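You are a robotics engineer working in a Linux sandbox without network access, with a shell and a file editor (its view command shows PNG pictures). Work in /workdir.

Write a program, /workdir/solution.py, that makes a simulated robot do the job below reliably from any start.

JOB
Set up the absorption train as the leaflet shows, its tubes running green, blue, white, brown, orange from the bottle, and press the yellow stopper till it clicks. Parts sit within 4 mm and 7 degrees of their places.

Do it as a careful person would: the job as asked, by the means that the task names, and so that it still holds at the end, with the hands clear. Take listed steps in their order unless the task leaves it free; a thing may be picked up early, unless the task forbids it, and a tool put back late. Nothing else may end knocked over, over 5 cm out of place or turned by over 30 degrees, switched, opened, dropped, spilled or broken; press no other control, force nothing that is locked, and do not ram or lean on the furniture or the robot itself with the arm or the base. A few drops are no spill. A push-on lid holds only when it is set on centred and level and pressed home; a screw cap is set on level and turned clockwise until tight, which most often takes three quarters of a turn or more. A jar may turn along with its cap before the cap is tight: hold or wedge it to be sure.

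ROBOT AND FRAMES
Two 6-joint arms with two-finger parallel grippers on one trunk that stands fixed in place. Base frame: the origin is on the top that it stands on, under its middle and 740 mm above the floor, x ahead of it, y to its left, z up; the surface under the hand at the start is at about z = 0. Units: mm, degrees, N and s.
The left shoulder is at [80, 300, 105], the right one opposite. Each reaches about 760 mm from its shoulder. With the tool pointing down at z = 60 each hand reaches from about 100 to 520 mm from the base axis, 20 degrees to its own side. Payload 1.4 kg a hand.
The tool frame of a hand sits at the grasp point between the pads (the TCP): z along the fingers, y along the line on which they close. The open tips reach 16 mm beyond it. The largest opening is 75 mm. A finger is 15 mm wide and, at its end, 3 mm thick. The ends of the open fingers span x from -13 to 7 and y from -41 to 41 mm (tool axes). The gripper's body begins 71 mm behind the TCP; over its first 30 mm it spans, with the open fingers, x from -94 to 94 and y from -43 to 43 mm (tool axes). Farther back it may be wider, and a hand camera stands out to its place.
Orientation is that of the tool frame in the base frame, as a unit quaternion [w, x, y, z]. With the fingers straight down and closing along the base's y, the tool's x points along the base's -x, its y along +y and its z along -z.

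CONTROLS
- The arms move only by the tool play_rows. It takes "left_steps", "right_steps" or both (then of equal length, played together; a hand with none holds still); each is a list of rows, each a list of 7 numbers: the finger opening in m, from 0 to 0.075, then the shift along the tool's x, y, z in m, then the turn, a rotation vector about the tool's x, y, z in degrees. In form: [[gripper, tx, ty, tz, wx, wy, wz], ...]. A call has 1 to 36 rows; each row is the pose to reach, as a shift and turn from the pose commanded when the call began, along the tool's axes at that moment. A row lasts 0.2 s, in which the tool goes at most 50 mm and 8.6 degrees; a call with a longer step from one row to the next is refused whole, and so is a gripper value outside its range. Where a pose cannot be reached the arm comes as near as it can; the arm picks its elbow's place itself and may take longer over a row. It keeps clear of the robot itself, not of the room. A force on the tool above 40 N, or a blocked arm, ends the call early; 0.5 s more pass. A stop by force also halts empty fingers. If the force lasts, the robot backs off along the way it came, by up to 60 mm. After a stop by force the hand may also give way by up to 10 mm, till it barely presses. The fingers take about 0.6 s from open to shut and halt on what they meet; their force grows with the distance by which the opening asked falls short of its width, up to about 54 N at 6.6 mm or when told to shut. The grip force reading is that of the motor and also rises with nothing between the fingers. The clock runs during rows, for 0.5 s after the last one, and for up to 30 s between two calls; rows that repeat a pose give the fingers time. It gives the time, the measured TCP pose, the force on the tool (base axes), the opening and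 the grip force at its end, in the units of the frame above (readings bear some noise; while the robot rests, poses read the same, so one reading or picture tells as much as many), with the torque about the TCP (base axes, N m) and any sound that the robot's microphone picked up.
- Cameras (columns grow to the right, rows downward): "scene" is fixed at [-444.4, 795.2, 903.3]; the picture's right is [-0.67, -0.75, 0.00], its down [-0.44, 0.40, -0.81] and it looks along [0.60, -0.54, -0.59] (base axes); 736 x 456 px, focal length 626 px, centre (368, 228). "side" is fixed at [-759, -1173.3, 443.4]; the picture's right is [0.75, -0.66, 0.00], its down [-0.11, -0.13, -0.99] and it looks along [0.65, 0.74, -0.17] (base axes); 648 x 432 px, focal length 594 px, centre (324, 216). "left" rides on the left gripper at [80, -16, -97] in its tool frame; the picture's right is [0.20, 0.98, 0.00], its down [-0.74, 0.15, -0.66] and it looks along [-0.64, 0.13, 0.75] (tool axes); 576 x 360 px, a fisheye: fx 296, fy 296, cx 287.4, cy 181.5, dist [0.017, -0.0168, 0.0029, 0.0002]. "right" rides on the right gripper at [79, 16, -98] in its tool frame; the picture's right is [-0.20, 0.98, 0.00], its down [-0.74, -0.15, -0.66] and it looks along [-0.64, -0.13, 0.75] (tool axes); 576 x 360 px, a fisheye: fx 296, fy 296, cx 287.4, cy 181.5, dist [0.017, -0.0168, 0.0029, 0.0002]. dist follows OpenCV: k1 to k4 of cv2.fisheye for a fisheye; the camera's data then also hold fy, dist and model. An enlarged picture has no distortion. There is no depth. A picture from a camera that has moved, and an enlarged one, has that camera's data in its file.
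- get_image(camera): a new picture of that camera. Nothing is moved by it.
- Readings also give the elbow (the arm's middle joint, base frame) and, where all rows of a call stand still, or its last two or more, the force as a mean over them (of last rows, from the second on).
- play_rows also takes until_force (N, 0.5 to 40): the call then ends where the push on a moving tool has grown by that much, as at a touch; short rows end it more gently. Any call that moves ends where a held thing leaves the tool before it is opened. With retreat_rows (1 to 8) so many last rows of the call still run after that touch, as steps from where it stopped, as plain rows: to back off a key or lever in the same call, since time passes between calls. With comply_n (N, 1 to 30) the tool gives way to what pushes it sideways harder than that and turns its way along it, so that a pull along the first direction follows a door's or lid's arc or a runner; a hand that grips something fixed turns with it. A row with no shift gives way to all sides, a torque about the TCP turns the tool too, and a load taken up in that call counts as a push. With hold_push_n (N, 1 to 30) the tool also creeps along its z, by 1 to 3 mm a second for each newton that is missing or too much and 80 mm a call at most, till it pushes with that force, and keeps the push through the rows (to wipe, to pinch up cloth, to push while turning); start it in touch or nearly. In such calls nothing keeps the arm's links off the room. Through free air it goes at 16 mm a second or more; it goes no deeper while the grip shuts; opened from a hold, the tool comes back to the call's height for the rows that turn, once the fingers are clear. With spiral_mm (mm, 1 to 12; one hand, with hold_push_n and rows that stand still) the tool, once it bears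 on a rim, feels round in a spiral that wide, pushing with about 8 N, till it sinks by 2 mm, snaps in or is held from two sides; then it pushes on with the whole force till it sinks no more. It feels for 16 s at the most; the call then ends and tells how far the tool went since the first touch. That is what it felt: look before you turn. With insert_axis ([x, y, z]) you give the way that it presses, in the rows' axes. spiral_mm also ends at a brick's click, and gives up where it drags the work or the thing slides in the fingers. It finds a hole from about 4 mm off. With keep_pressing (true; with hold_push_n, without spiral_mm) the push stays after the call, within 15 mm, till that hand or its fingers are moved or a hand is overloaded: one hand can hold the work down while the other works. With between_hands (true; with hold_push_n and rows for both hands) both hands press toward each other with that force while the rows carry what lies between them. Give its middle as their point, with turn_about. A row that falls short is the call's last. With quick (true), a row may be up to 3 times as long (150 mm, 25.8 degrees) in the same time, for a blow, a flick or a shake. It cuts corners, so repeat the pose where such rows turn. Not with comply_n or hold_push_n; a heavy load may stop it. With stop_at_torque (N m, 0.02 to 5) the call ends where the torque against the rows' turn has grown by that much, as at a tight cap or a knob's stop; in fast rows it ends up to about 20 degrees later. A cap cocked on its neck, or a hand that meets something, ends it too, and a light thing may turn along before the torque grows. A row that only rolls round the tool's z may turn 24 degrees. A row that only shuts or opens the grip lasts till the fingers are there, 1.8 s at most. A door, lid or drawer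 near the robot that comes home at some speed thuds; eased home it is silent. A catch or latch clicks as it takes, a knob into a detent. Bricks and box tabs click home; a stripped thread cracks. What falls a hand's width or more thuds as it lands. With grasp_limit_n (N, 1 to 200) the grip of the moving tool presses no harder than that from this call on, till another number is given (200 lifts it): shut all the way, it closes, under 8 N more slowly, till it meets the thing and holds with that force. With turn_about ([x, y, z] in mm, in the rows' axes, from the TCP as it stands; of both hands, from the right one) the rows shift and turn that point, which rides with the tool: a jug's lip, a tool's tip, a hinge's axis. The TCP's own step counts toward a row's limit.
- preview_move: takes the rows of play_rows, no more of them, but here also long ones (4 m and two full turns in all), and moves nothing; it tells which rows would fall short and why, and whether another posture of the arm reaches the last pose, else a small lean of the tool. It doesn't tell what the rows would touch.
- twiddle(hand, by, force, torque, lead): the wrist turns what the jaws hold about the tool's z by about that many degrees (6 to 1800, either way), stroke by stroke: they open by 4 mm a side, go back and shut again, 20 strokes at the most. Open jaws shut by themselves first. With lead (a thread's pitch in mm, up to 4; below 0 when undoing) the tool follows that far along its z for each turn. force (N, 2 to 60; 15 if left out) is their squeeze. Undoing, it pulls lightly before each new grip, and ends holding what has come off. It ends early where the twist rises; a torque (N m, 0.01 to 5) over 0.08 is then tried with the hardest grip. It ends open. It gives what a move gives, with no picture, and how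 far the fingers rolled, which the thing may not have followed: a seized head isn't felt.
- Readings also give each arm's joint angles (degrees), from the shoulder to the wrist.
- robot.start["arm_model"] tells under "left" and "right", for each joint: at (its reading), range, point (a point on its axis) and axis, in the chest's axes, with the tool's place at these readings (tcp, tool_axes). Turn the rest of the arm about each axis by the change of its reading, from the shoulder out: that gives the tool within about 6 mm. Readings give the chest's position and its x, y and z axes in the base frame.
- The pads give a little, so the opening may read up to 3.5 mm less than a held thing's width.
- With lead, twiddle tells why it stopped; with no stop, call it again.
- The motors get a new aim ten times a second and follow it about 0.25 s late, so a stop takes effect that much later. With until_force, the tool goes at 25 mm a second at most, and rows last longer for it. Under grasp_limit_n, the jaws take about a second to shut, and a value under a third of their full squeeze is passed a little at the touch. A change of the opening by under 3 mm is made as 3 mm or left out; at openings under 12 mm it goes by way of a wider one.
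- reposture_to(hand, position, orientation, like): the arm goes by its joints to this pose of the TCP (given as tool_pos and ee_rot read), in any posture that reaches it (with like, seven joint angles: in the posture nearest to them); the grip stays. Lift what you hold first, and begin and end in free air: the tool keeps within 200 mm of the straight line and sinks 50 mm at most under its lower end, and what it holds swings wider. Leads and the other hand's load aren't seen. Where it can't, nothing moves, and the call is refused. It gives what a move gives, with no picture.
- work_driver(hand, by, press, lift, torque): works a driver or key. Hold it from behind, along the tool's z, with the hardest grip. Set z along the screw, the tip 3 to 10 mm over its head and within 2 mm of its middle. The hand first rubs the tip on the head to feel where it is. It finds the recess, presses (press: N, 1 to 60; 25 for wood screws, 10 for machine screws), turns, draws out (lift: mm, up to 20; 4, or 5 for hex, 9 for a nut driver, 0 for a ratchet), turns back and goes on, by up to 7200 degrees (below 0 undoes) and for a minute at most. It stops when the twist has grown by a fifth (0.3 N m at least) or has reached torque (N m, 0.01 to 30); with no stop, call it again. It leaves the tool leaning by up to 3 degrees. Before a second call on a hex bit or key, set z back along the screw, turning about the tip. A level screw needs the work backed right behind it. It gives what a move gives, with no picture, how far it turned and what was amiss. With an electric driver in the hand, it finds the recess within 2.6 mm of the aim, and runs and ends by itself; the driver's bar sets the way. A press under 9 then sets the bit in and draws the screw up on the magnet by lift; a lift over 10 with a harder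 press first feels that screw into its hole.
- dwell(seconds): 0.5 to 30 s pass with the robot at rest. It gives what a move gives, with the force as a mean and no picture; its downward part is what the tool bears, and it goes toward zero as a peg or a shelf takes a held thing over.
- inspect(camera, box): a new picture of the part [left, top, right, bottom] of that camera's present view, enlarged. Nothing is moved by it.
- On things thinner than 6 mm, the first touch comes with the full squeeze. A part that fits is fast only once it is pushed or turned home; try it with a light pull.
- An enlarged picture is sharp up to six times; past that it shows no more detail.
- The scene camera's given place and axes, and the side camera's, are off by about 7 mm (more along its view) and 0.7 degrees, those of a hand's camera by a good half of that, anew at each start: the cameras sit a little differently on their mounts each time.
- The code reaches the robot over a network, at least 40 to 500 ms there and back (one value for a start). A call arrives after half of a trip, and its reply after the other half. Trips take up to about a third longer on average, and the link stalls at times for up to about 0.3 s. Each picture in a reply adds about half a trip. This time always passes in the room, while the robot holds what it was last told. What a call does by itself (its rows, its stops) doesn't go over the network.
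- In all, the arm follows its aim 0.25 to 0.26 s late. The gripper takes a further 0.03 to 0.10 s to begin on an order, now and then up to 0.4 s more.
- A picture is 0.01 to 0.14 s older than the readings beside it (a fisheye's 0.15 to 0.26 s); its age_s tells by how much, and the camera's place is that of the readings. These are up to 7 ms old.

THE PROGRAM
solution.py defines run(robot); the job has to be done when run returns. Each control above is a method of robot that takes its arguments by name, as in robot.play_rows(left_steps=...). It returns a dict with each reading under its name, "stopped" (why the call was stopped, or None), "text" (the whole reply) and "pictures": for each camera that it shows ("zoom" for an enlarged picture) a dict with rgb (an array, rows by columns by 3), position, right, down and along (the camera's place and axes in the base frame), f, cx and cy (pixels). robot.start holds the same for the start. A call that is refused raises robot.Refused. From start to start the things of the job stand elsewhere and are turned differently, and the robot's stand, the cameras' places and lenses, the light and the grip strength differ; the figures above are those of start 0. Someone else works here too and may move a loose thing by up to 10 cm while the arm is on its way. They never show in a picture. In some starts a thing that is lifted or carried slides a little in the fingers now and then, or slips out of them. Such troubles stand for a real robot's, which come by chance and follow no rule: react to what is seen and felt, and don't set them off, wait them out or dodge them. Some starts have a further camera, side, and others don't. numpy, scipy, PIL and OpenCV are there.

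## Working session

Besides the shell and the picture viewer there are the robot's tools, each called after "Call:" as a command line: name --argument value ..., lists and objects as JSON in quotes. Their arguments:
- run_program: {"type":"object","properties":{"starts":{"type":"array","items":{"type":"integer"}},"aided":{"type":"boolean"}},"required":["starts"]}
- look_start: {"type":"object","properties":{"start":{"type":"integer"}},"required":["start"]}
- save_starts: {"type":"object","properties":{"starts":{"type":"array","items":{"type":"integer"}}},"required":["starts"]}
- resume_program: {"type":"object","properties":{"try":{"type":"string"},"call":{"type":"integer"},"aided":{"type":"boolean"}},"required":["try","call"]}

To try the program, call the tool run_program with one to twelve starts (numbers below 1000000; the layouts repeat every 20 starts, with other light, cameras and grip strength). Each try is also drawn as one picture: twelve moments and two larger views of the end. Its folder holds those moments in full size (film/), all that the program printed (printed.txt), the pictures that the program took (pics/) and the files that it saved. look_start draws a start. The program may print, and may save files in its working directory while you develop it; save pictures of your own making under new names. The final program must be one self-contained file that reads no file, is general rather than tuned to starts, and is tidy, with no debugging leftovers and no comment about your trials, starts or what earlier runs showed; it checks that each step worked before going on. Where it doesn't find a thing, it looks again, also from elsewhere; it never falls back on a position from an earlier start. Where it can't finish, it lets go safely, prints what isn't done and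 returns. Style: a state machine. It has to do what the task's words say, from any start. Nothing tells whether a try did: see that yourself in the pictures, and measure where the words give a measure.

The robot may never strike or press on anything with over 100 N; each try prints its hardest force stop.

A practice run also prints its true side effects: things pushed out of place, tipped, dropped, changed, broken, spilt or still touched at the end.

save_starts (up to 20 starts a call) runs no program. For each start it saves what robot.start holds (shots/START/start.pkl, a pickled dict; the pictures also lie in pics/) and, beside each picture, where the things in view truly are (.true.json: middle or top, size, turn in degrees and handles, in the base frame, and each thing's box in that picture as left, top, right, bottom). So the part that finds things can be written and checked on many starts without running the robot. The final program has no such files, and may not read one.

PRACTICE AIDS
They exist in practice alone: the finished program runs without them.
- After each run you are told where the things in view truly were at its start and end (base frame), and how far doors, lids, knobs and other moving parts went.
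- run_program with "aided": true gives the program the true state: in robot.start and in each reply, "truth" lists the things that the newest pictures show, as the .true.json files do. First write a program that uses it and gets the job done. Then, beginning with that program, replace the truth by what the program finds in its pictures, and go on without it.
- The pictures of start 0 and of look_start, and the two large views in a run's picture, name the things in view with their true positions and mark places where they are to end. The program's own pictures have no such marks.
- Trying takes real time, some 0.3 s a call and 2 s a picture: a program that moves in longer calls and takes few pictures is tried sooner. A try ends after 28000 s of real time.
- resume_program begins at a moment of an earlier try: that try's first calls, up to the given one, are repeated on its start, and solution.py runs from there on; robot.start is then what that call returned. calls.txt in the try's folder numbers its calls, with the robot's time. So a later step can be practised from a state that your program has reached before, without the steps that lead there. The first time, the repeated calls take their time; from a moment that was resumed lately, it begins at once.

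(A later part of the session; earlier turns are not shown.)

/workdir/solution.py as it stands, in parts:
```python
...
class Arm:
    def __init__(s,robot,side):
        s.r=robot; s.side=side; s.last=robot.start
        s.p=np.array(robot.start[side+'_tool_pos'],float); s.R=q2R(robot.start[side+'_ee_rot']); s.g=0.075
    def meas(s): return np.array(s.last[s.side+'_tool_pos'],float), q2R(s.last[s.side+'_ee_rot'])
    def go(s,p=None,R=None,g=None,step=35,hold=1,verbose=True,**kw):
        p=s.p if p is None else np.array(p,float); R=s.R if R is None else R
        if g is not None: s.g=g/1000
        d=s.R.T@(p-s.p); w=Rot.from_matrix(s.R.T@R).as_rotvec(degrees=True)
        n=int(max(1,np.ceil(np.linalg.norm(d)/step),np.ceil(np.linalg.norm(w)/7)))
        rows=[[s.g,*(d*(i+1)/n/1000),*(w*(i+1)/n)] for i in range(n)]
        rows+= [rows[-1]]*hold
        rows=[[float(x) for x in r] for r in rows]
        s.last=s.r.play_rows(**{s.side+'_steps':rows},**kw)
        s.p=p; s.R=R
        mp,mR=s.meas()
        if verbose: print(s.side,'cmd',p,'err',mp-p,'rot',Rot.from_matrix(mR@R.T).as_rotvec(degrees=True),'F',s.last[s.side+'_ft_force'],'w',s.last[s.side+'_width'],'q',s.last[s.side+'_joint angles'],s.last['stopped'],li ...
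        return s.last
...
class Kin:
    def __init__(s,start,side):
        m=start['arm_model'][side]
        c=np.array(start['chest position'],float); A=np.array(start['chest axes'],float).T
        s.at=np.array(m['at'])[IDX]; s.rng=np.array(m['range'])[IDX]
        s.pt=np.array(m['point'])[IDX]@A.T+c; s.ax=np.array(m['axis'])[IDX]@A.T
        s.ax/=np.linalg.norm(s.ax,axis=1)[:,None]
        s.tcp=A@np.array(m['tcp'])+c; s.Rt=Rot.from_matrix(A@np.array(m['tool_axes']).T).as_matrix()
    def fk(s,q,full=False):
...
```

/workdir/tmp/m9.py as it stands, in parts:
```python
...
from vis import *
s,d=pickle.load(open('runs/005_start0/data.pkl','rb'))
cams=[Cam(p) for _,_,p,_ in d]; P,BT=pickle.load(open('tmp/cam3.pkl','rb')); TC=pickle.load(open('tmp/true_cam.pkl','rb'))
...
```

View /workdir/tmp/a.png

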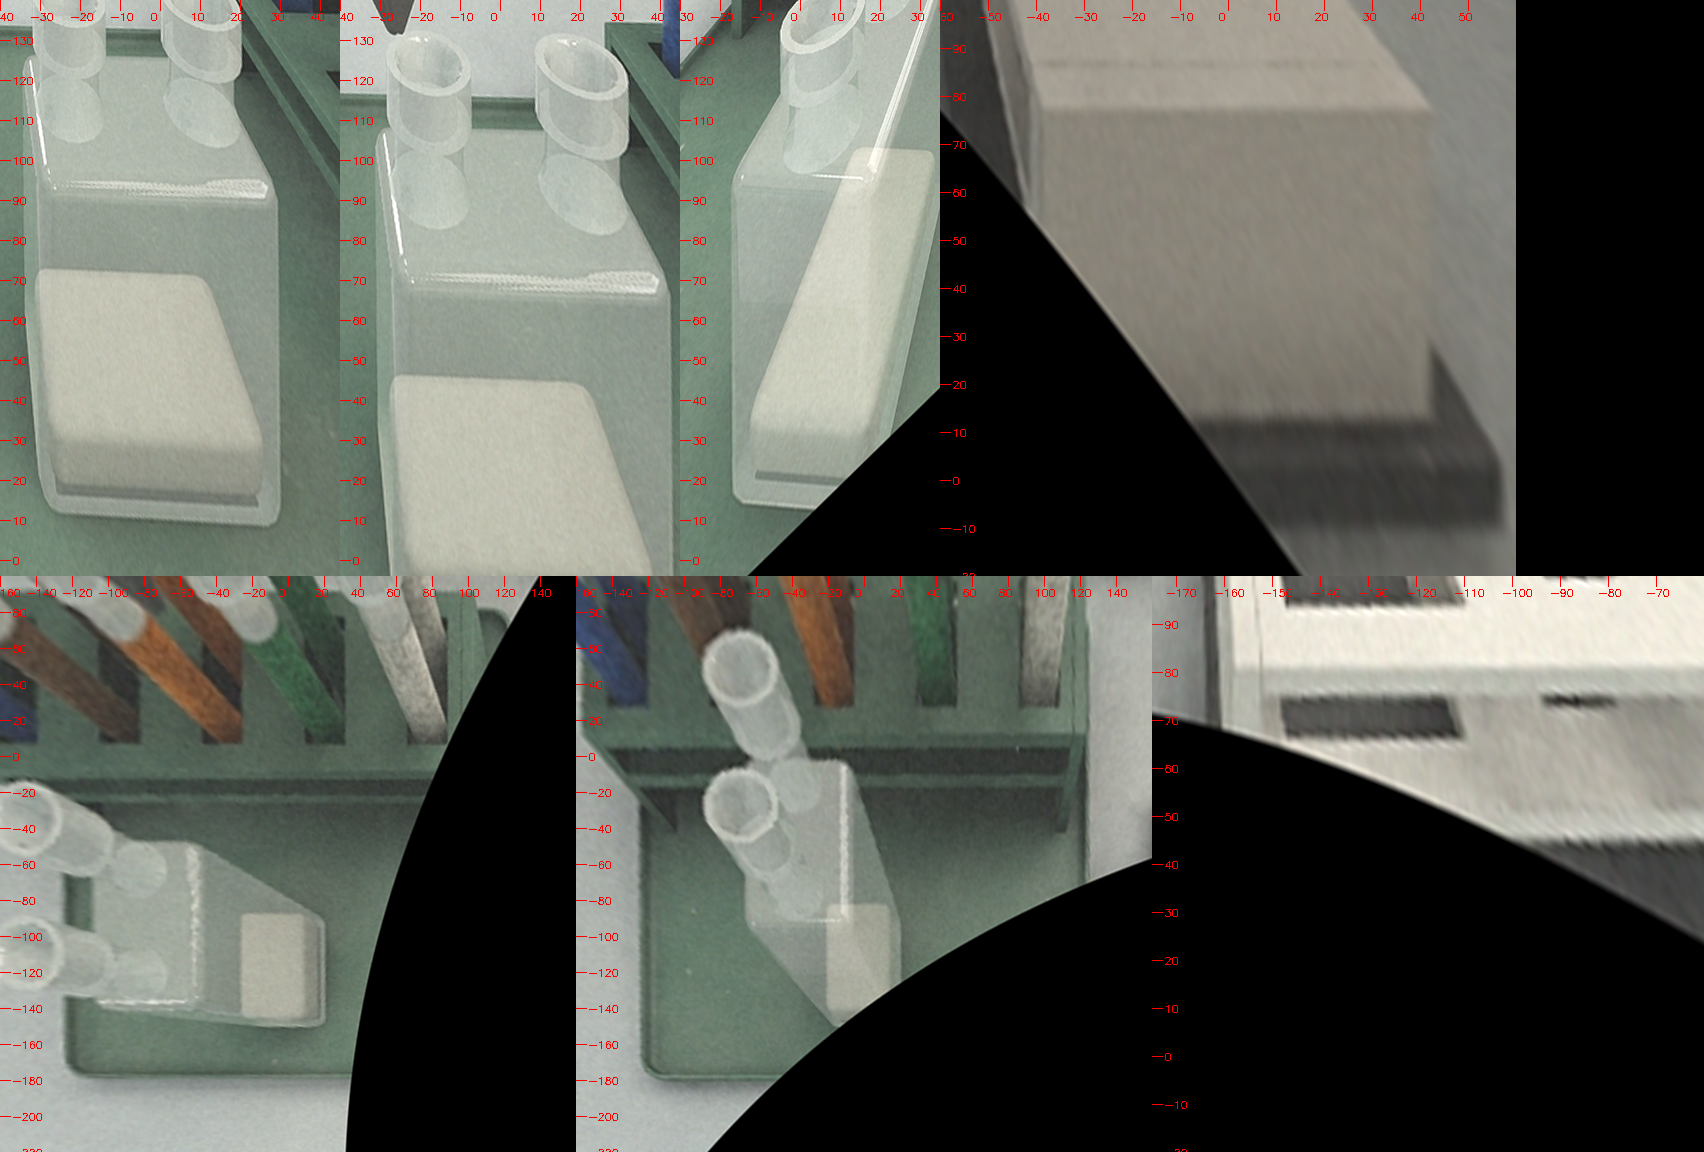

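```bash
cd /workdir; mkdir -p src
cat > src/a_geometry.py <<'EOF'
"""Set up the absorption train as the leaflet shows.

The arms' readings are some millimetres and degrees off, so all fine work is
done by sight.  Edge models of the kit are fitted to the hand cameras'
pictures, and one Kalman filter holds the places of all things together with
the errors of both arms.  A state machine takes the parts one by one:
look, grasp, carry, align, insert, release, check.

Units are mm, degrees and N.  Poses are 4 x 4 matrices.
"""
import itertools

import cv2
import numpy as np
from numpy.linalg import inv, norm
from scipy.spatial import ConvexHull
from scipy.spatial.transform import Rotation

RANDOM = np.random.default_rng(0)


# ----------------------------------------------------------------- geometry

def pose(rotation, position):
    matrix = np.eye(4)
    matrix[:3, :3] = Rotation.from_matrix(rotation).as_matrix()
    matrix[:3, 3] = position
    return matrix


def exp(steps):
    """Pose (or poses) from a shift and a rotation vector."""
    steps = np.asarray(steps, float)
    matrix = np.zeros(steps.shape[:-1] + (4, 4))
    matrix[..., :3, :3] = Rotation.from_rotvec(steps[..., 3:], degrees=True).as_matrix()
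    matrix[..., :3, 3] = steps[..., :3]
    matrix[..., 3, 3] = 1
    return matrix


def log(matrix):
    turned = Rotation.from_matrix(matrix[..., :3, :3]).as_rotvec(degrees=True)
    return np.concatenate([matrix[..., :3, 3], turned], axis=-1)


def shift(x=0.0, y=0.0, z=0.0):
    return exp([x, y, z, 0, 0, 0])


def turn(x=0.0, y=0.0, z=0.0):
    return exp([0, 0, 0, x, y, z])


def rotate(matrix, vectors):
    return vectors @ np.swapaxes(matrix[..., :3, :3], -1, -2)


def apply(matrix, points):
    return rotate(matrix, points) + matrix[..., None, :3, 3]


def unit(vectors):
    return vectors / (norm(vectors, axis=-1, keepdims=True) + 1e-9)


def angle(a, b):
    return np.degrees(np.arccos(np.clip(unit(a) @ unit(b), -1, 1)))


def heading(vector):
    return np.degrees(np.arctan2(vector[1], vector[0]))


def difference(a, b):
    """Shift and turn, in base axes, that take the pose a to the pose b."""
    return np.r_[b[:3, 3] - a[:3, 3], log(b @ inv(a))[3:]]


def displaced(matrix, step):
    """The pose moved by a shift and a turn in base axes."""
    return pose(exp(step)[:3, :3] @ matrix[:3, :3], matrix[:3, 3] + step[:3])


def between(a, b, stride, swing):
    """Evenly spaced poses on the straight way from a to b, without a."""
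    step = log(inv(a) @ b)
    count = int(max(norm(step[:3]) / stride, norm(step[3:]) / swing)) + 1
    return a @ exp(np.arange(1, count + 1)[:, None] / count * step)


def pointing(azimuth, tilt):
    """The tool leaning from straight down toward an azimuth, its fingers closing level."""
    return turn(z=azimuth) @ turn(y=180 - tilt)


EOF
cat > src/b_shapes.py <<'EOF'
# ------------------------------------------------------- models of the things

# What grows across an edge toward its inner side, as weights of red, green and blue.
ANY = (0.0, 0.0, 0.0)
LIGHT = (0.58, 0.58, 0.58)
DARK = (-0.58, -0.58, -0.58)
RED = (0.8, -0.5, -0.3)
YELLOW = (0.45, 0.35, -0.8)
PURPLE = (0.4, -1.2, 0.5)

ROUND = 32
PITCH = 50.0            # from slot to slot in the rack, and from plug to plug on a bridge
NECK = 19.0             # from the middle of a tube or the bottle to either socket
HEIGHT = 120.0          # of a tube and of the bottle
PLUG = 12.0             # how far a plug goes into a socket
RACK_FLOOR, RACK_TOP = 15.0, 81.0
TRAY_FLOOR, STAND_TOP, CUP_TOP = 4.0, 54.0, 17.0
STAND_SLOTS = [shift(46.0 * i, 0, TRAY_FLOOR) for i in range(-2, 3)]
BRIDGE_CUPS = [(58, -85), (58, -25), (-58, -85), (-58, -25), (-58, 35)]
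GUARD_CUP, FUNNEL_CUP, STOPPER_CUP = (50, 95), (-50, 95), (58, 35)


def circle(radius, z, x=0.0, y=0.0):
    around = np.arange(ROUND) * 2 * np.pi / ROUND
    return np.c_[x + radius * np.cos(around), y + radius * np.sin(around), np.full(ROUND, z)]


def rectangle(length, width, z, x=0.0, y=0.0):
    corners = np.array([(-1, -1, 0), (1, -1, 0), (1, 1, 0), (-1, 1, 0)])
    return corners * (length / 2, width / 2, 0) + (x, y, z)


class Piece:
    """A convex solid.  With a cue its outline is an edge to look for, except between seam points."""

    def __init__(self, points, cue=None, seams=None, hides=True):
        self.points = np.asarray(points, float)
        self.cue, self.hides = cue, hides
        self.seams = np.zeros(len(self.points), int) if seams is None else seams
        self.centre = (self.points.max(0) + self.points.min(0)) / 2
        self.radius = norm(self.points - self.centre, axis=1).max()
        self.planes = np.unique(ConvexHull(self.points).equations.round(3), axis=0)

    def outline(self, eye):
        """The outline seen from the eye, counter-clockwise, as starts and ends of segments."""
        along = unit(self.centre - eye)
        right = unit(np.cross(along, (0.013, 0.021, 1)))
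        seen = (self.points - eye) @ np.c_[right, np.cross(right, along), along]
        if seen[:, 2].min() < 5:
            return np.zeros((0, 3)), np.zeros((0, 3))
        first = cv2.convexHull(np.float32(1000 * seen[:, :2] / seen[:, 2:]), returnPoints=False)[:, 0]
        second = np.roll(first, -1)
        real = (self.seams[first] == 0) | (self.seams[first] != self.seams[second])
        return self.points[first[real]], self.points[second[real]]

    def blocks(self, eye, points):
        """For each point, whether the piece lies between it and the eye."""
        height = self.planes[:, :3] @ eye + self.planes[:, 3] + 0.1
        rate = (points - eye) @ self.planes[:, :3].T
        crossing = -height / np.where(np.abs(rate) < 1e-9, 1e-9, rate)
        enters = np.where(rate < 0, crossing, 0).max(1)
        leaves = np.where(rate >= 0, crossing, 1).min(1)
        return enters < np.minimum(leaves, 0.997)


def lathe(profile, cue=None, x=0.0, y=0.0, place=np.eye(4), seams=(), hides=True):
    """A convex turned solid from (height, radius) pairs; seams are rings that show no edge."""
    points = np.vstack([circle(radius, z, x, y) for z, radius in profile])
    marks = np.repeat([i + 1 if i in seams else 0 for i in range(len(profile))], ROUND)
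    return Piece(apply(place, points), cue, marks, hides)


def block(length, width, low, high, cue=None, x=0.0, y=0.0, corner=0.0, bevel=0.0, hides=True):
    """A box with rounded upright corners and bevelled top and bottom."""
    layers = [(low, bevel), (low + 0.3 * bevel, 0.3 * bevel), (low + bevel, 0),
              (high - bevel, 0), (high - 0.3 * bevel, 0.3 * bevel), (high, bevel)]
    points = [circle(corner - inset, z, cx, cy)[::2] for z, inset in layers
              for cx, cy, _ in rectangle(length - 2 * corner, width - 2 * corner, 0, x, y)]
    points = np.unique(np.vstack(points).round(3), axis=0)
    return Piece(points[ConvexHull(points).vertices], cue, hides=hides)


class Shape:
    """Convex pieces, and closed level lines (with their cues) that show from above."""

    def __init__(self, pieces, lines=()):
        self.pieces, self.lines = list(pieces), list(lines)

    def __add__(self, other):
        return Shape(self.pieces + other.pieces, self.lines + other.lines)

    def edges(self, eye, spacing):
        """Rows of point, direction and cue along the edges, an angle of spacing (rad) apart."""
        runs = [(*piece.outline(eye), piece.cue) for piece in self.pieces if piece.cue]
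        runs += [(line, np.roll(line, -1, 0), cue) for line, cue in self.lines if eye[2] > line[0, 2] + 8]
        rows = [np.zeros((0, 9))]
        for start, end, cue in runs:
            reach = np.r_[0, np.cumsum(norm(unit(end - eye) - unit(start - eye), axis=1))]
            marks = np.arange(spacing / 2, reach[-1], spacing)
            i = np.searchsorted(reach, marks) - 1
            share = (marks - reach[i]) / (reach[i + 1] - reach[i])
            step = end[i] - start[i]
            rows.append(np.c_[start[i] + share[:, None] * step, unit(step), np.tile(cue, (len(i), 1))])
        return np.vstack(rows)

    def points(self):
        return np.vstack([piece.points for piece in self.pieces])


def socket(top, y=0.0):
    return Shape([lathe([(top - 14, 10.4), (top, 10.4)], ANY, y=y, seams=[1])],
                 [(circle(10.4, top, y=y), LIGHT), (circle(8.25, top, y=y), DARK)])


def plug(cue, x=0.0):
    return Shape([lathe([(0, 6.0), (PLUG, 8.0)], cue, x, seams=[1]),
                  lathe([(PLUG, 9.5), (PLUG + 9, 9.5)], cue, x)])


def tube_shape():
    limbs = [lathe([(27, 8), (106, 8)], ANY, y=y, seams=[0, 1]) for y in (-NECK, NECK)]
    bend = Piece([point for a in range(0, 181, 30)
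                  for point in apply(shift(z=27) @ turn(x=-a), circle(8, 0, y=NECK)[::4])])
    return Shape(limbs + [bend]) + socket(HEIGHT, -NECK) + socket(HEIGHT, NECK)


def bottle_shape():
    body = block(40, 62, 0, 92, ANY, corner=4, bevel=3, hides=False)
    filling = block(35, 57, 4, 22, LIGHT, corner=3, bevel=2, hides=False)
    return Shape([body, filling]) + socket(HEIGHT, -NECK) + socket(HEIGHT, NECK)


def bridge_shape():
    sleeve = lathe([(-15, 6.5), (15, 6.5)], RED, place=shift(z=44) @ turn(y=90))
    legs = [Piece(np.vstack([circle(4.5, 21, x), circle(4.5, 40, x), circle(4.5, 48, 0.7 * x)]))
            for x in (-PITCH / 2, PITCH / 2)]
    return Shape([sleeve] + legs) + plug(RED, -PITCH / 2) + plug(RED, PITCH / 2)


def funnel_shape():
    bulb = lathe([(40, 4), (61, 17), (75, 17), (88, 10)], ANY, seams=[0, 3])
    cock = lathe([(-13, 4.5), (13, 4.5)], place=shift(z=32) @ turn(y=90))
    return Shape([bulb, cock, lathe([(21, 4), (40, 4)])]) + plug(DARK) + socket(104)


def guard_shape():
    return Shape([lathe([(21, 6), (28, 9), (70, 9), (76, 4)], PURPLE, seams=[0]),
                  lathe([(76, 3.5), (88, 3.5)], ANY, seams=[0])]) + plug(DARK)


def stopper_shape():
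    return Shape([lathe([(21, 8), (31, 8)], YELLOW, seams=[0])]) + plug(YELLOW)


def rack_shape():
    holes = [rectangle(41.2, 63.4, RACK_TOP, -2.5 * PITCH)]
    holes += [rectangle(17, 55, RACK_TOP, (i - 1.5) * PITCH) for i in range(5)]
    return Shape([block(312, 80, RACK_FLOOR, RACK_TOP, x=-1), block(324, 100, 0, RACK_FLOOR, DARK, x=-1, corner=2)],
                 [(hole, DARK) for hole in holes] + [(rectangle(311.5, 79.7, RACK_TOP, -1), LIGHT)])


def stand_shape():
    holes = [(rectangle(18.3, 56.5, STAND_TOP, slot[0, 3]), ANY) for slot in STAND_SLOTS]
    return Shape([block(225, 80, TRAY_FLOOR, STAND_TOP),
                  block(250, 260, 0, 9, DARK, y=-51, corner=12, bevel=2, hides=False)],
                 holes + [(rectangle(225, 80.4, STAND_TOP), ANY)])


def tray_shape():
    spots = [(x + side * PITCH / 2, y) for x, y in BRIDGE_CUPS for side in (-1, 1)]
    spots += [GUARD_CUP, FUNNEL_CUP, STOPPER_CUP]
    cups = [lathe([(TRAY_FLOOR, 11), (CUP_TOP, 11)], DARK, x, y, seams=[1]) for x, y in spots]
    return Shape(cups + [block(250, 260, 0, 9, DARK, corner=12, bevel=2, hides=False)])


TUBE, BOTTLE, BRIDGE = tube_shape(), bottle_shape(), bridge_shape()
FUNNEL, GUARD, STOPPER = funnel_shape(), guard_shape(), stopper_shape()
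RACK, STAND, TRAY = rack_shape(), stand_shape(), tray_shape()

# A finger as (x, thickness, z) in tool axes, from its tip back.
FINGER = [[(6, 2.8, 15), (-6.1, 2.8, 15), (6.1, 6.3, -5), (-23, 6.3, -5)],
          [(6.1, 6.3, -5), (-23, 6.3, -5), (9, 24, -62), (-62, 10, -62)]]
HAND_BODY = [block(80, 96, -92, -66, x=-8), lathe([(-200, 33), (-92, 33)]), block(80, 70, -215, -135, x=-45)]


class Fingers(Shape):
    """A hand at a given opening.  The fingertips' edges tie its camera to the tool."""

    def __init__(self, opening):
        self.half = opening / 2
        super().__init__(Piece([(x, side * (self.half + y), z) for x, thick, z in part for y in (0, thick)])
                         for part in FINGER for side in (-1, 1))

    def edges(self, eye, spacing):
        corners = np.array([(6.1, 6.3, -5), (6, 2.8, 15), (6, 0, 15), (-6.1, 0, 15), (-31.7, 0.7, -15)])
        rows = []
        for side in (-1, 1):
            line = (corners + (0, self.half, 0)) * (1, side, 1)
            for start, end, count in zip(line, line[1:], (12, 3, 6, 16)):
                points = start + (np.arange(count)[:, None] + 0.5) / count * (end - start)
                rows.append(np.c_[points, np.tile(np.r_[side * unit(end - start), DARK], (count, 1))])
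        return np.vstack(rows)


def skin(pieces, gap=9.0):
    """Points that cover the surfaces of the pieces, about a gap apart."""
    found = []
    for piece in pieces:
        for a, b, c in piece.points[ConvexHull(piece.points).simplices]:
            n = int(max(norm(a - b), norm(b - c), norm(c - a)) / gap) + 1
            found += [(i * a + j * b + (n - i - j) * c) / n for i in range(n + 1) for j in range(n + 1 - i)]
    found = np.array(found)
    found = found[np.argsort(-norm(found - found.mean(0), axis=1))]
    return found[np.unique(np.floor(found / (0.7 * gap)), axis=0, return_index=True)[1]]


EOF
cat > src/c_vision.py <<'EOF'
# ------------------------------------------------------------------- vision

class Shot:
    """A picture with its camera, and the fitting of edge models to it."""

    def __init__(self, picture):
        self.rgb, self.focal = picture["rgb"], picture["f"]
        self.middle = np.array([picture["cx"], picture["cy"]]) - 0.5
        self.bend = picture["dist"] if picture.get("model") == "fisheye" else None
        self.place = pose(np.c_[picture["right"], picture["down"], picture["along"]], picture["position"])
        self.size = np.array(self.rgb.shape[1::-1])
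        image = np.float32(self.rgb)
        self.image = image / (cv2.GaussianBlur(image.mean(2), (0, 0), 10)[..., None] + 30)
        self.sharp = cv2.GaussianBlur(self.image, (0, 0), 0.9)
        grain = np.median(norm(self.sharp[:, 1:] - self.sharp[:, :-1], axis=2))
        self.faint = max(0.008, 1.3 * grain)
        self.slopes = {}

    def pixels(self, points):
        if self.bend is None:
            return points[..., :2] / np.maximum(points[..., 2:], 1) * self.focal + self.middle
        aside = np.hypot(points[..., :1], points[..., 1:2]) + 1e-6
        off_axis = np.minimum(np.arctan2(aside, points[..., 2:]), 1.5)
        square = off_axis * off_axis
        k1, k2, k3, k4 = map(float, self.bend)
        bent = off_axis * (1 + square * (k1 + square * (k2 + square * (k3 + square * k4))))
        return points[..., :2] * (bent * self.focal / aside) + self.middle

    def inside(self, pixels, margin=3):
        x, y = pixels[..., 0], pixels[..., 1]
        return (x > margin) & (y > margin) & (x < self.size[0] - 1 - margin) & (y < self.size[1] - 1 - margin)

    def project(self, view, edges):
        """Pixels of the edge points and their inward normals, for one view or many."""
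        points = apply(view, edges[:, :3])
        pixels = self.pixels(points)
        along = unit(self.pixels(points + 0.3 * rotate(view, edges[:, 3:6])) - pixels)
        return pixels, along[..., ::-1] * (1, -1)

    @staticmethod
    def response(change, cues):
        """How much a change of colour looks like the expected edge."""
        signed = np.einsum("...c,...c->...", change, cues)
        return np.where(cues.any(-1), signed, np.sqrt(np.einsum("...c,...c->...", change, change)))

    def score(self, views, edges, blur):
        """For each view, how well the edges lie on the picture's at this blur (0 to 1)."""
        if blur not in self.slopes:
            soft = cv2.GaussianBlur(self.image, (0, 0), blur)
            self.slopes[blur] = np.stack(np.gradient(soft, axis=(1, 0)), axis=2) * np.float32(blur ** 0.8)
        cues, scores = np.float32(edges[:, 6:]), []
        for part in np.array_split(views, len(views) * len(edges) // 100000 + 1):
            pixels, normals = self.project(part, edges)
            seen = self.inside(pixels)
            x, y = np.moveaxis(np.int32(pixels * seen[..., None] + 0.5), -1, 0)
            slope, normals = self.slopes[blur][y, x], np.float32(normals)
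            across = slope[..., 0, :] * normals[..., :1] + slope[..., 1, :] * normals[..., 1:]
            along = slope[..., 0, :] * normals[..., 1:] - slope[..., 1, :] * normals[..., :1]
            clear = np.maximum(self.response(across, cues) - 1.5 * np.abs(self.response(along, cues)), 0)
            scores.append((seen * clear / (clear + 2.5 * self.faint)).mean(1))
        return np.concatenate(scores)

    def nearest_edges(self, pixels, normals, cues, reach):
        """Offset along each normal to the likeliest edge, and how clear that is (0 to 1)."""
        offsets = np.arange(-reach - 1, reach + 1.01, 0.5)
        grid = np.float32(pixels[:, None] + offsets[:, None] * normals[:, None])
        aside = np.float32(normals[:, None, ::-1] * (1, -1))
        profile = np.mean([cv2.remap(self.sharp, grid + np.float32(k) * aside, None, cv2.INTER_LINEAR,
                                     borderMode=cv2.BORDER_REPLICATE) for k in (-2, -1, 0, 1, 2)], axis=0)
        slope = self.response(profile[:, 2:] - profile[:, :-2], cues[:, None])
        before, here, after = slope[:, :-2], slope[:, 1:-1], slope[:, 2:]
        peaks = np.where((here >= before) & (here > after), np.maximum(here, 0), 0)
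        offsets = offsets[2:-2]
        best = (np.arange(len(pixels)),
                np.argmax(peaks / (peaks + 4 * self.faint) * np.exp(-(offsets / reach) ** 2), axis=1))
        fine = 0.25 * (before - after)[best] / np.minimum((before - 2 * here + after)[best], -1e-9)
        clearness = np.clip(peaks[best] / self.faint - 0.7, 0, 1) * self.inside(pixels)
        return offsets[best[1]] + np.clip(fine, -0.25, 0.25), clearness

    def sensitivity(self, view, step, edges):
        """How far each edge point moves along its normal with each part of the step."""
        pixels, normals = self.project(view @ exp(step), edges)
        moved = self.pixels(apply(view @ exp(step + 0.01 * np.eye(6)), edges[:, :3]))
        return pixels, normals, ((moved - pixels) * normals).sum(-1).T / 0.01

    def search(self, view, doubt, edges):
        """The likeliest few steps from the expected view, within the covariance doubt."""
        edges = edges[::len(edges) // 110 + 1]
        _, _, slopes = self.sensitivity(view, np.zeros(6), edges)
        grip = slopes.T @ slopes / len(edges)
        spreads = np.sqrt(np.abs(np.linalg.eigvals(grip @ doubt)))
        blurs = [blur for blur in (6.0, 3.0) if spreads.max() > 2.2 * blur] + [1.5]
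        count = int(np.clip(60 * np.prod(1 + spreads / blurs[0]), 500, 50000))
        steps = 1.2 * RANDOM.normal(size=(count, 6)) @ np.linalg.cholesky(doubt).T
        weight = inv(doubt)

        def merit(tried, blur):
            return self.score(view @ exp(tried), edges, blur) - 0.002 * ((tried @ weight) * tried).sum(1)

        keep = 60 if count > 10000 else 14
        steps = steps[np.argsort(-merit(steps, blurs[0]))[:keep]]
        for blur in blurs:
            for stride in (0.8, 0.5, 0.3):
                spread = np.linalg.cholesky(inv(weight + grip / blur ** 2)) * stride
                tried = steps[:, None] + RANDOM.normal(size=(len(steps), 30, 6)) @ spread.T
                tried[:, 0] = steps
                merits = merit(tried.reshape(-1, 6), blur).reshape(len(steps), -1)
                steps = tried[np.arange(len(steps)), merits.argmax(1)]
            steps = steps[np.argsort(-merits.max(1))[:max(8, len(steps) // 2)]]
        distinct = []
        for step in steps:
            if all((step - other) @ grip @ (step - other) > 4 for other in distinct):
                distinct.append(step)
        return distinct[:3]

    def polish(self, view, doubt, step, edges_at):
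        """Fit closely.  Gives the step, its covariance, and the share and number of edge points found."""
        weight = inv(doubt)
        for reach in (5, 3.5, 2.5, 2):
            if reach in (5, 2.5):
                edges = edges_at(view @ exp(step))
            if len(edges) < 12:
                return step, doubt, 0.0, 0
            pixels, normals, slopes = self.sensitivity(view, step, edges)
            offsets, clearness = self.nearest_edges(pixels, normals, edges[:, 6:], reach)
            change = np.zeros(6)
            for _ in range(6):
                misses = offsets - slopes @ change
                trust = 2 * clearness / (1 + (misses / (0.3 * reach)) ** 2) ** 2
                information = slopes.T @ (slopes * trust[:, None]) + weight
                change = np.linalg.solve(information, slopes.T @ (trust * offsets) - weight @ step)
            step = step + change
        found = clearness * np.exp(-(misses / 1.0) ** 2)
        return step, inv(information), found.mean(), found.sum()

    def colour(self, points):
        """The median colour at those of the points (camera axes) that are in the picture."""
        pixels = self.pixels(points)
        x, y = np.int32(pixels[self.inside(pixels)] + 0.5).T
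        return np.median(self.rgb[y, x], axis=0) if len(x) > 5 else None


EOF
cat > src/d_arm.py <<'EOF'
# --------------------------------------------------------------------- arms

JOINTS = [0, 1, 3, 4, 5, 6]
WIDE_OPEN = 75.0


class Chain:
    """Kinematics of one arm, for many postures at once."""

    def __init__(self, start, side):
        model = start["arm_model"][side]
        chest = pose(np.transpose(start["chest axes"]), start["chest position"])
        self.zero = np.array(model["at"])[JOINTS]
        self.limits = np.array(model["range"])[JOINTS] + np.outer([0, 0, 1, 0, 0, 0], (10, 0))
        self.points = apply(chest, np.array(model["point"])[JOINTS])
        self.axes = unit(rotate(chest, np.array(model["axis"])[JOINTS]))
        self.tool = chest @ pose(np.transpose(model["tool_axes"]), model["tcp"])
        self.foot = self.points[0] * (1, 1, 0)

    def forward(self, angles):
        """Tool poses, and the points and axes of the joints."""
        link, points, axes = np.tile(np.eye(4), (len(angles), 1, 1)), [], []
        for point, axis, turned in zip(self.points, self.axes, (angles - self.zero).T):
            points.append(link[:, :3, :3] @ point + link[:, :3, 3])
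            axes.append(link[:, :3, :3] @ axis)
            joint = exp(np.outer(turned, np.r_[0, 0, 0, axis]))
            joint[:, :3, 3] = point - joint[:, :3, :3] @ point
            link = link @ joint
        return link @ self.tool, np.stack(points, 1), np.stack(axes, 1)

    def solve(self, goals):
        """Joint angles for the poses, and how many degrees they keep from the limits (below 0: out of reach)."""
        wrist = goals[:, :3, 3] - 165 * goals[:, :3, 2]
        outward = heading((goals[:, :3, 3] + 3 * wrist - 4 * self.foot).T)
        roll = (outward - heading(goals[:, :3, 1].T) + 270) % 360 - 180
        sense = self.axes[0, 2]
        angles = np.tile([0.0, 20, 70, 55, 90, 0], (len(goals), 1))
        angles[:, 0], angles[:, 5] = sense * outward, sense * np.clip(roll, -110, 110)
        for _ in range(22):
            tools, points, axes = self.forward(angles)
            turned = Rotation.from_matrix(goals[:, :3, :3] @ tools[:, :3, :3].swapaxes(1, 2)).as_rotvec()
            error = np.c_[goals[:, :3, 3] - tools[:, :3, 3], 200 * turned]
            if np.abs(error).max() < 0.05:
                break
            slopes = np.concatenate([np.cross(axes, tools[:, None, :3, 3] - points), 200 * axes], axis=2)
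            step = np.linalg.solve(slopes @ slopes.swapaxes(1, 2) + 30 * np.eye(6), slopes @ error[..., None])[..., 0]
            angles += np.degrees(step / np.maximum(1, np.abs(step).max(1, keepdims=True) / 0.35))
        room = np.minimum(angles - self.limits[:, 0], self.limits[:, 1] - angles).min(1)
        return angles, np.where(norm(error, axis=1) < 1, room, -30)

    def loads(self, angles):
        """Rough torques (N m) of the arm's own weight about its joints."""
        tools, points, axes = self.forward(angles)
        ends = np.concatenate([points[:, 1:], (tools[:, :3, 3] - 50 * tools[:, :3, 2])[:, None]], axis=1)
        middles, torques = (points + ends) / 2, np.zeros(angles.shape)
        for link, mass in enumerate((0, 1.3, 1.0, 0.4, 0.35, 0.6)):
            levers = middles[:, link, None] - points[:, :link + 1]
            torques[:, :link + 1] += (np.cross(levers, (0, 0, -0.0098 * mass)) * axes[:, :link + 1]).sum(-1)
        return torques


class Arm:
    """An arm's readings, and the errors that lie between them and the truth."""

    BASE, OFFSET, SAG, MOUNT, REST = slice(0, 6), slice(6, 12), slice(12, 18), slice(18, 24), slice(24, 30)
    DOUBT = np.r_[6, 6, 6, 0.3, 0.3, 0.3, 1.5, 1.5, 1.5, 2.5, 2.5, 2.5, 0, 0.2, 0.2, 0.8, 0.8, 0,
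                  4, 4, 4, 0.25, 0.25, 0.25, 0.8, 0.8, 0.8, 0.3, 0.3, 0.3]
    parent = None

    def __init__(self, start, side):
        self.name, self.chain = side, Chain(start, side)
        self.errors = np.zeros(len(self.DOUBT))
        self.take(start)
        self.lens = inv(self.read) @ Shot(start["pictures"][side]).place
        self.command, self.lag = self.read, np.zeros(6)
        self.opening, self.seen_at = WIDE_OPEN, self.angles

    def take(self, reply):
        w, x, y, z = reply[self.name + "_ee_rot"]
        self.read = pose(Rotation.from_quat([x, y, z, w]).as_matrix(), reply[self.name + "_tool_pos"])
        self.angles = np.array(reply[self.name + "_joint angles"])[JOINTS]
        self.width = reply[self.name + "_width"]
        self.force = np.array(reply[self.name + "_ft_force"])

    def truth(self, reads, angles):
        """Where the tool truly is at these readings."""
        bent = angles + self.errors[self.OFFSET] + self.errors[self.SAG] * self.chain.loads(angles)
        correction = self.chain.forward(bent)[0] @ inv(self.chain.forward(angles)[0])
        return exp(self.errors[self.BASE]) @ correction @ reads @ exp(self.errors[self.REST])

    def readings_for(self, goals):
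        """The readings that put the tool truly at the goals, and the room left in the joints."""
        reads = inv(self.place() @ inv(self.read)) @ goals
        for _ in range(2):
            angles, room = self.chain.solve(reads)
            reads = reads @ inv(self.truth(reads, angles)) @ goals
        return reads, room

    def place(self):
        return self.truth(self.read[None], self.angles[None])[0]

    def eye(self):
        """The camera in the tool's frame."""
        return displaced(self.lens, self.errors[self.MOUNT])

    def nudge(self, step):
        self.errors = self.errors + step

    def hull(self, opening):
        """The solid pieces of the hand, in the tool's frame."""
        camera = lathe([(-22, 14), (3, 14)], place=self.eye())
        return Fingers(opening).pieces + HAND_BODY + [camera]


EOF
cat > src/e_world.py <<'EOF'
# -------------------------------------------------------------- world model

PICTURE_DOUBT = np.array([0.12, 0.12, 0.35, 0.2, 0.2, 0.1])     # of one fit, in camera axes
FOUND = 0.42                                                    # share of a model's edges that must show


class Thing:
    """Something with a shape, posed in the frame of its parent: a holder, a hand or the table (None)."""

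    def __init__(self, name, shape, parent, local):
        self.name, self.shape, self.parent, self.local = name, shape, parent, local

    def place(self):
        return self.local if self.parent is None else self.parent.place() @ self.local

    def nudge(self, step):
        self.local = self.local @ exp(step)

    def lineage(self):
        return [self] + (self.parent.lineage() if isinstance(self.parent, Thing) else [self.parent] * bool(self.parent))


class World:
    """The arms and the things, with one covariance over all their errors."""

    def __init__(self, arms):
        self.arms, self.things, self.slots = arms, [], {}
        self.doubt = np.zeros((0, 0))
        for arm in arms:
            self.reset(arm, arm.DOUBT)

    def reset(self, owner, sigmas):
        """Forget what is known of the owner's errors, down to these standard deviations."""
        if owner not in self.slots:
            self.slots[owner] = np.arange(len(sigmas)) + len(self.doubt)
            self.doubt = np.pad(self.doubt, (0, len(sigmas)))
        slots = self.slots[owner]
        self.doubt[slots], self.doubt[:, slots] = 0, 0
        self.loosen(owner, sigmas)

    def loosen(self, owner, sigmas, pivot=0.0):
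        """Allow for a further change; a thing turns about the height pivot on its axis."""
        spread = np.diag(np.array(sigmas, float))
        spread[0, 4], spread[1, 3] = -np.radians(sigmas[4]) * pivot, np.radians(sigmas[3]) * pivot
        self.doubt[np.ix_(self.slots[owner], self.slots[owner])] += spread @ spread.T

    def put(self, thing, parent, local, sigmas, pivot=0.0):
        thing.parent, thing.local = parent, local
        if thing not in self.things:
            self.things.append(thing)
        self.reset(thing, np.zeros(6))
        self.loosen(thing, sigmas, pivot)
        return thing

    def arm_moved(self, arm):
        """The unexplained rest of an arm's error fades as its posture changes."""
        kept = np.exp(-max(norm(arm.angles - arm.seen_at), 0.5) / 30)
        slots = self.slots[arm][arm.REST]
        arm.errors[arm.REST] *= kept
        self.doubt[slots] *= kept
        self.doubt[:, slots] *= kept
        self.doubt[slots, slots] += (1 - kept ** 2) * arm.DOUBT[arm.REST] ** 2
        arm.seen_at = arm.angles

    @staticmethod
    def view(arm, thing):
        """The thing in the frame of the arm's camera."""
        if thing.parent is arm:
            return inv(arm.eye()) @ thing.local
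        return inv(arm.place() @ arm.eye()) @ thing.place()

    def screens(self, arm, thing):
        """Every piece that may hide the thing from the arm's camera, each with its pose there."""
        solids = [(self.view(arm, other), other.shape.pieces) for other in self.things if other is not thing]
        solids.append((inv(arm.eye()), Fingers(arm.width + 1).pieces + HAND_BODY[:1]))
        return [(view, [piece for piece in pieces if piece.hides]) for view, pieces in solids]

    @staticmethod
    def unhidden(points, screens, but=None):
        """Which of the points (camera axes) have no piece before them."""
        shown, rays = np.ones(len(points), bool), unit(points)
        for view, pieces in screens:
            back = inv(view)
            local = apply(back, points)
            for piece in pieces:
                centre = view[:3, :3] @ piece.centre + view[:3, 3]
                near = shown & (centre @ centre - (rays @ centre) ** 2 < piece.radius ** 2)
                if near.any():
                    shown[near] = ~piece.blocks(back[:3, 3], local[near])
        return shown

    def edges(self, shot, thing, view, screens, anywhere=False):
        """The edge points of the thing, and of what it holds if asked anywhere, that show in this view."""
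        members = [other for other in self.things if other.parent is thing] if anywhere else []
        parts = [(np.eye(4), thing.shape)] + [(other.local, other.shape) for other in members]
        rows = []
        for local, shape in parts:
            found = shape.edges(inv(view @ local)[:3, 3], 5 / shot.focal)
            rows.append(np.c_[apply(local, found[:, :3]), rotate(local, found[:, 3:6]), found[:, 6:]])
        rows = np.vstack(rows)
        if screens is not None:
            rows = rows[shot.inside(shot.pixels(apply(view, rows[:, :3])))]
        own = [(view @ local, [piece for piece in shape.pieces if piece.hides]) for local, shape in parts]
        return rows[self.unhidden(apply(view, rows[:, :3]), own + (screens or []))]

    def locate(self, arm, shot, thing, anywhere=False, least=FOUND):
        """Fit the thing to the picture and take that in.  Gives the share of its edges that showed, or 0."""
        view = self.view(arm, thing)
        owners = list(dict.fromkeys([arm] + thing.lineage()))
        slots, slopes = np.concatenate([self.slots[owner] for owner in owners]), []
        for owner in owners:
            for step in 0.01 * np.eye(len(self.slots[owner])):
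                owner.nudge(step)
                slopes.append(log(inv(view) @ self.view(arm, thing)) / 0.01)
                owner.nudge(-step)
        slopes = np.transpose(slopes)
        screens = self.screens(arm, thing) if thing in self.things else []
        if anywhere:
            screens = screens[-1:]
        edges = self.edges(shot, thing, view, None if anywhere else screens, anywhere)
        if len(edges) < 12:
            return 0.0
        centre = shift(*apply(view, edges[:, :3]).mean(0))
        scale = np.r_[np.full(3, centre[2, 3] / 140), 1, 1, 1]
        bias = log(inv(view) @ centre @ exp(np.diag(PICTURE_DOUBT * scale)) @ inv(centre) @ view)
        doubt = slopes @ self.doubt[np.ix_(slots, slots)] @ slopes.T + bias.T @ bias

        def edges_at(tried):
            return self.edges(shot, thing, tried, screens, anywhere)

        fits = [shot.polish(view, doubt, step, edges_at) for step in shot.search(view, doubt, edges)]
        step, left, share, count = max(fits, key=lambda fit: fit[2] * fit[3] - 0.5 * fit[0] @ inv(doubt) @ fit[0])
        if share < least or count < 14 or step @ inv(doubt) @ step > 60:
            return 0.0
        gain = self.doubt[:, slots] @ slopes.T @ inv(doubt)
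        self.doubt = self.doubt - gain @ (doubt - left) @ gain.T
        for owner, own in self.slots.items():
            owner.nudge(gain[own] @ step)
        return share


EOF
cat > dev/build.py <<'EOF'
import sys,glob
def source(): return ''.join(open(f).read() for f in sorted(glob.glob('/workdir/src/*.py')))
if __name__=='__main__':
    s=source()
    for extra in sys.argv[1:]: s+='\n\n'+open(f'/workdir/dev/{extra}.py').read()
    open('/workdir/solution.py','w').write(s)
EOF
cat > dev/load.py <<'EOF'
import sys,types,pickle,json,time,glob,os
sys.path.insert(0,'/workdir/dev')
from build import source
open('/workdir/tmp/sol.py','w').write(source())
sys.path.insert(0,'/workdir/tmp')
import sol
from sol import *
from PIL import Image
np.set_printoptions(precision=2,suppress=True,linewidth=200)
def overlay(world,arm,shot,things,scale=1,anywhere=False):
    im=cv2.resize(shot.rgb,None,fx=scale,fy=scale,interpolation=cv2.INTER_CUBIC)
    for t in things:
        v=world.view(arm,t); E=world.edges(shot,t,v,world.screens(arm,t) if t in world.things else [],anywhere)
        if len(E)==0: continue
        u,n=shot.project(v,E); d,c=shot.nearest_edges(u,n,E[:,6:],2)
        for p,ok in zip(u,c*np.exp(-d*d)):
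            p=(p+.5)*scale-.5; cv2.circle(im,(int(p[0]*16),int(p[1]*16)),10,(0,255,255) if ok>0.4 else (255,0,255),-1,cv2.LINE_AA,4)
    return np.ascontiguousarray(im[::-1,::-1])
def sheet(ims,cols,out='/workdir/tmp/a.png'):
    w=max(i.shape[1] for i in ims); h=max(i.shape[0] for i in ims)
    W=np.zeros((h*((len(ims)+cols-1)//cols),w*cols,3),np.uint8)
    for k,i in enumerate(ims): W[(k//cols)*h:(k//cols)*h+i.shape[0],(k%cols)*w:(k%cols)*w+i.shape[1]]=i
    Image.fromarray(W).save(out)
EOF
cat > tmp/t1.py <<'EOF'
import sys; sys.path.insert(0,'dev')
from load import *
s,d=pickle.load(open('runs/005_start0/data.pkl','rb'))
L,R=Arm(s,'left'),Arm(s,'right'); W=World([L,R]); A={'left':L,'right':R}; ims=[]
def shot(i):
    side,rd,p,b=d[i]; a=A[side]; a.take(rd); sh=Shot(p); a.read=sh.place@inv(a.lens); W.arm_moved(a); return a,sh
def loc(a,sh,t,**k):
    t0=time.time(); r=W.locate(a,sh,t,**k); print(f'  {t.name} {r:.2f} {time.time()-t0:.1f}s',log(t.local)); return r
for i in(15,33):
    a,sh=shot(i); f=Thing('fingers',Fingers(74.9),a,np.eye(4)); W.reset(f,np.zeros(6)); loc(a,sh,f); print(a.errors[a.MOUNT],sh.faint)
def find(i,name,shape,xy,members=()):
    a,sh=shot(i); t=W.put(Thing(name,shape,None,None),None,shift(*xy)@turn(z=-90),[70,70,0,0,0,8])
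    ms=[W.put(Thing(n,s_,None,None),t,l,sg,pv) for n,s_,l,sg,pv in members]
    loc(a,sh,t,anywhere=True); ims.append(overlay(W,a,sh,[t],anywhere=True)); return t,ms
rack,_=find(14,'rack',RACK,(280,100))
stand,tubes=find(5,'stand',STAND,(350,450),[('tube',TUBE,l,[.5,.5,.2,1,1,1],40) for l in STAND_SLOTS])
cup=lambda c:shift(*c,5)
tray,parts=find(32,'tray',TRAY,(320,-220),[('bridge',BRIDGE,cup(c),[.3,.3,.2,1,1,.5],12) for c in BRIDGE_CUPS]+[(n,s_,cup(c),[.3,.3,.2,1,1,0],12) for n,s_,c in(('guard',GUARD,GUARD_CUP),('funnel',FUNNEL,FUNNEL_CUP),('stopper',STOPPER,STOPPER_CUP))])
a,sh=shot(8); loc(a,sh,stand)
bot=W.put(Thing('bottle',BOTTLE,None,None),stand,shift(0,-110,4),[40,30,0,0,0,10]); loc(a,sh,bot,anywhere=True); ims.append(overlay(W,a,sh,[bot,stand]))
for i,ts in((1,[stand]+tubes),(6,[stand,bot]),(9,[stand,bot]),(19,[rack]),(31,[tray]+parts),(37,[tray,rack]+parts)):
    print(i); a,sh=shot(i)
    for t in ts: loc(a,sh,t)
    if i!=19: ims.append(overlay(W,a,sh,ts))
sheet([np.vstack(ims[:2]),np.vstack(ims[2:4])]+ims[4:6]+ims[7:],3)
EOF
python3 tmp/t1.py
```

```text
  fingers 0.92 0.1s [ 0.  0.  0. -0. -0.  0.]
[-5.58  4.58 -1.28 -0.03 -0.1   0.01] 0.011329764
  fingers 0.91 0.1s [ 0.  0.  0. -0. -0.  0.]
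[ 7.46  1.31 -3.36  0.08 -0.   -0.03] 0.009387397
  rack 0.85 1.1s [325.92  67.25  -0.    -0.     0.   -93.69]
  stand 0.64 0.5s [390.06 392.5    0.    -0.    -0.   -87.2 ]
  tray 0.83 1.1s [ 349.89 -254.18    0.     -0.     -0.    -87.48]
  stand 0.66 0.1s [398.73 391.41  -0.    -0.     0.   -88.49]
  bottle 0.64 0.1s [  -0.22 -120.47    4.      0.     -0.     -0.24]
1
  stand 0.89 0.1s [399.38 392.24  -0.     0.    -0.   -88.45]
  tube 0.00 0.1s [-92.   0.   4.  -0.  -0.   0.]
  tube 0.75 0.1s [-45.94  -0.2    4.07  -0.81   0.11   0.04]
  tube 0.87 0.1s [ 0.07 -0.41  4.12 -0.87 -0.03  0.28]
  tube 0.84 0.1s [45.9  -0.38  4.08 -0.84 -0.16  0.11]
  tube 0.92 0.1s [91.88 -0.5   4.09 -0.86 -0.23  0.  ]
6
  stand 0.84 0.1s [398.64 393.08   0.    -0.     0.   -88.  ]
  bottle 0.61 0.1s [   0.02 -120.31    4.     -0.     -0.     -0.05]
9
  stand 0.83 0.1s [399.24 391.99   0.    -0.     0.   -88.01]
  bottle 0.71 0.1s [  -0.42 -120.28    4.      0.     -0.     -0.18]
19
  rack 0.95 0.1s [330.85  62.27  -0.    -0.     0.   -92.5 ]
31
  tray 0.79 0.1s [ 344.94 -246.1    -0.      0.     -0.    -87.87]
  bridge 0.00 0.0s [ 58. -85.   5.  -0.  -0.   0.]
  bridge 0.87 0.1s [ 57.97 -25.03   4.94  -0.02  -0.16  -0.03]
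  bridge 0.00 0.0s [-58. -85.   5.  -0.  -0.   0.]
  bridge 0.92 0.1s [-58.   -25.01   4.97   0.07   0.47   0.16]
  bridge 0.90 0.1s [-57.89  34.86   4.88  -0.01   0.12   0.  ]
  guard 0.52 0.1s [50.03 95.07  4.95  0.61 -0.15  0.  ]
  funnel 0.74 0.1s [-49.95  94.99   4.93   0.36   0.02   0.  ]
  stopper 0.71 0.1s [58.01 35.02  4.97  0.27 -0.35  0.  ]
37
  tray 0.83 0.1s [ 341.56 -251.37    0.     -0.      0.    -88.18]
  rack 0.76 0.1s [318.81  65.37   0.    -0.     0.   -92.73]
  bridge 0.00 0.0s [ 58. -85.   5.   0.  -0.   0.]
  bridge 0.00 0.0s [ 57.92 -25.     4.96   0.06  -0.08  -0.02]
  bridge 0.94 0.1s [-57.82 -85.12   4.87  -0.05  -0.04   0.07]
  bridge 0.91 0.1s [-57.94 -25.06   4.88   0.04   0.11   0.07]
  bridge 0.93 0.1s [-57.9   34.89   4.85  -0.04   0.05   0.04]
  guard 0.00 0.0s [49.98 95.08  4.95  0.5  -0.09  0.  ]
  funnel 0.71 0.1s [-49.97  95.08   4.93   0.27   0.    -0.  ]
  stopper 0.00 0.1s [57.96 35.02  4.96  0.28 -0.36  0.  ]
```

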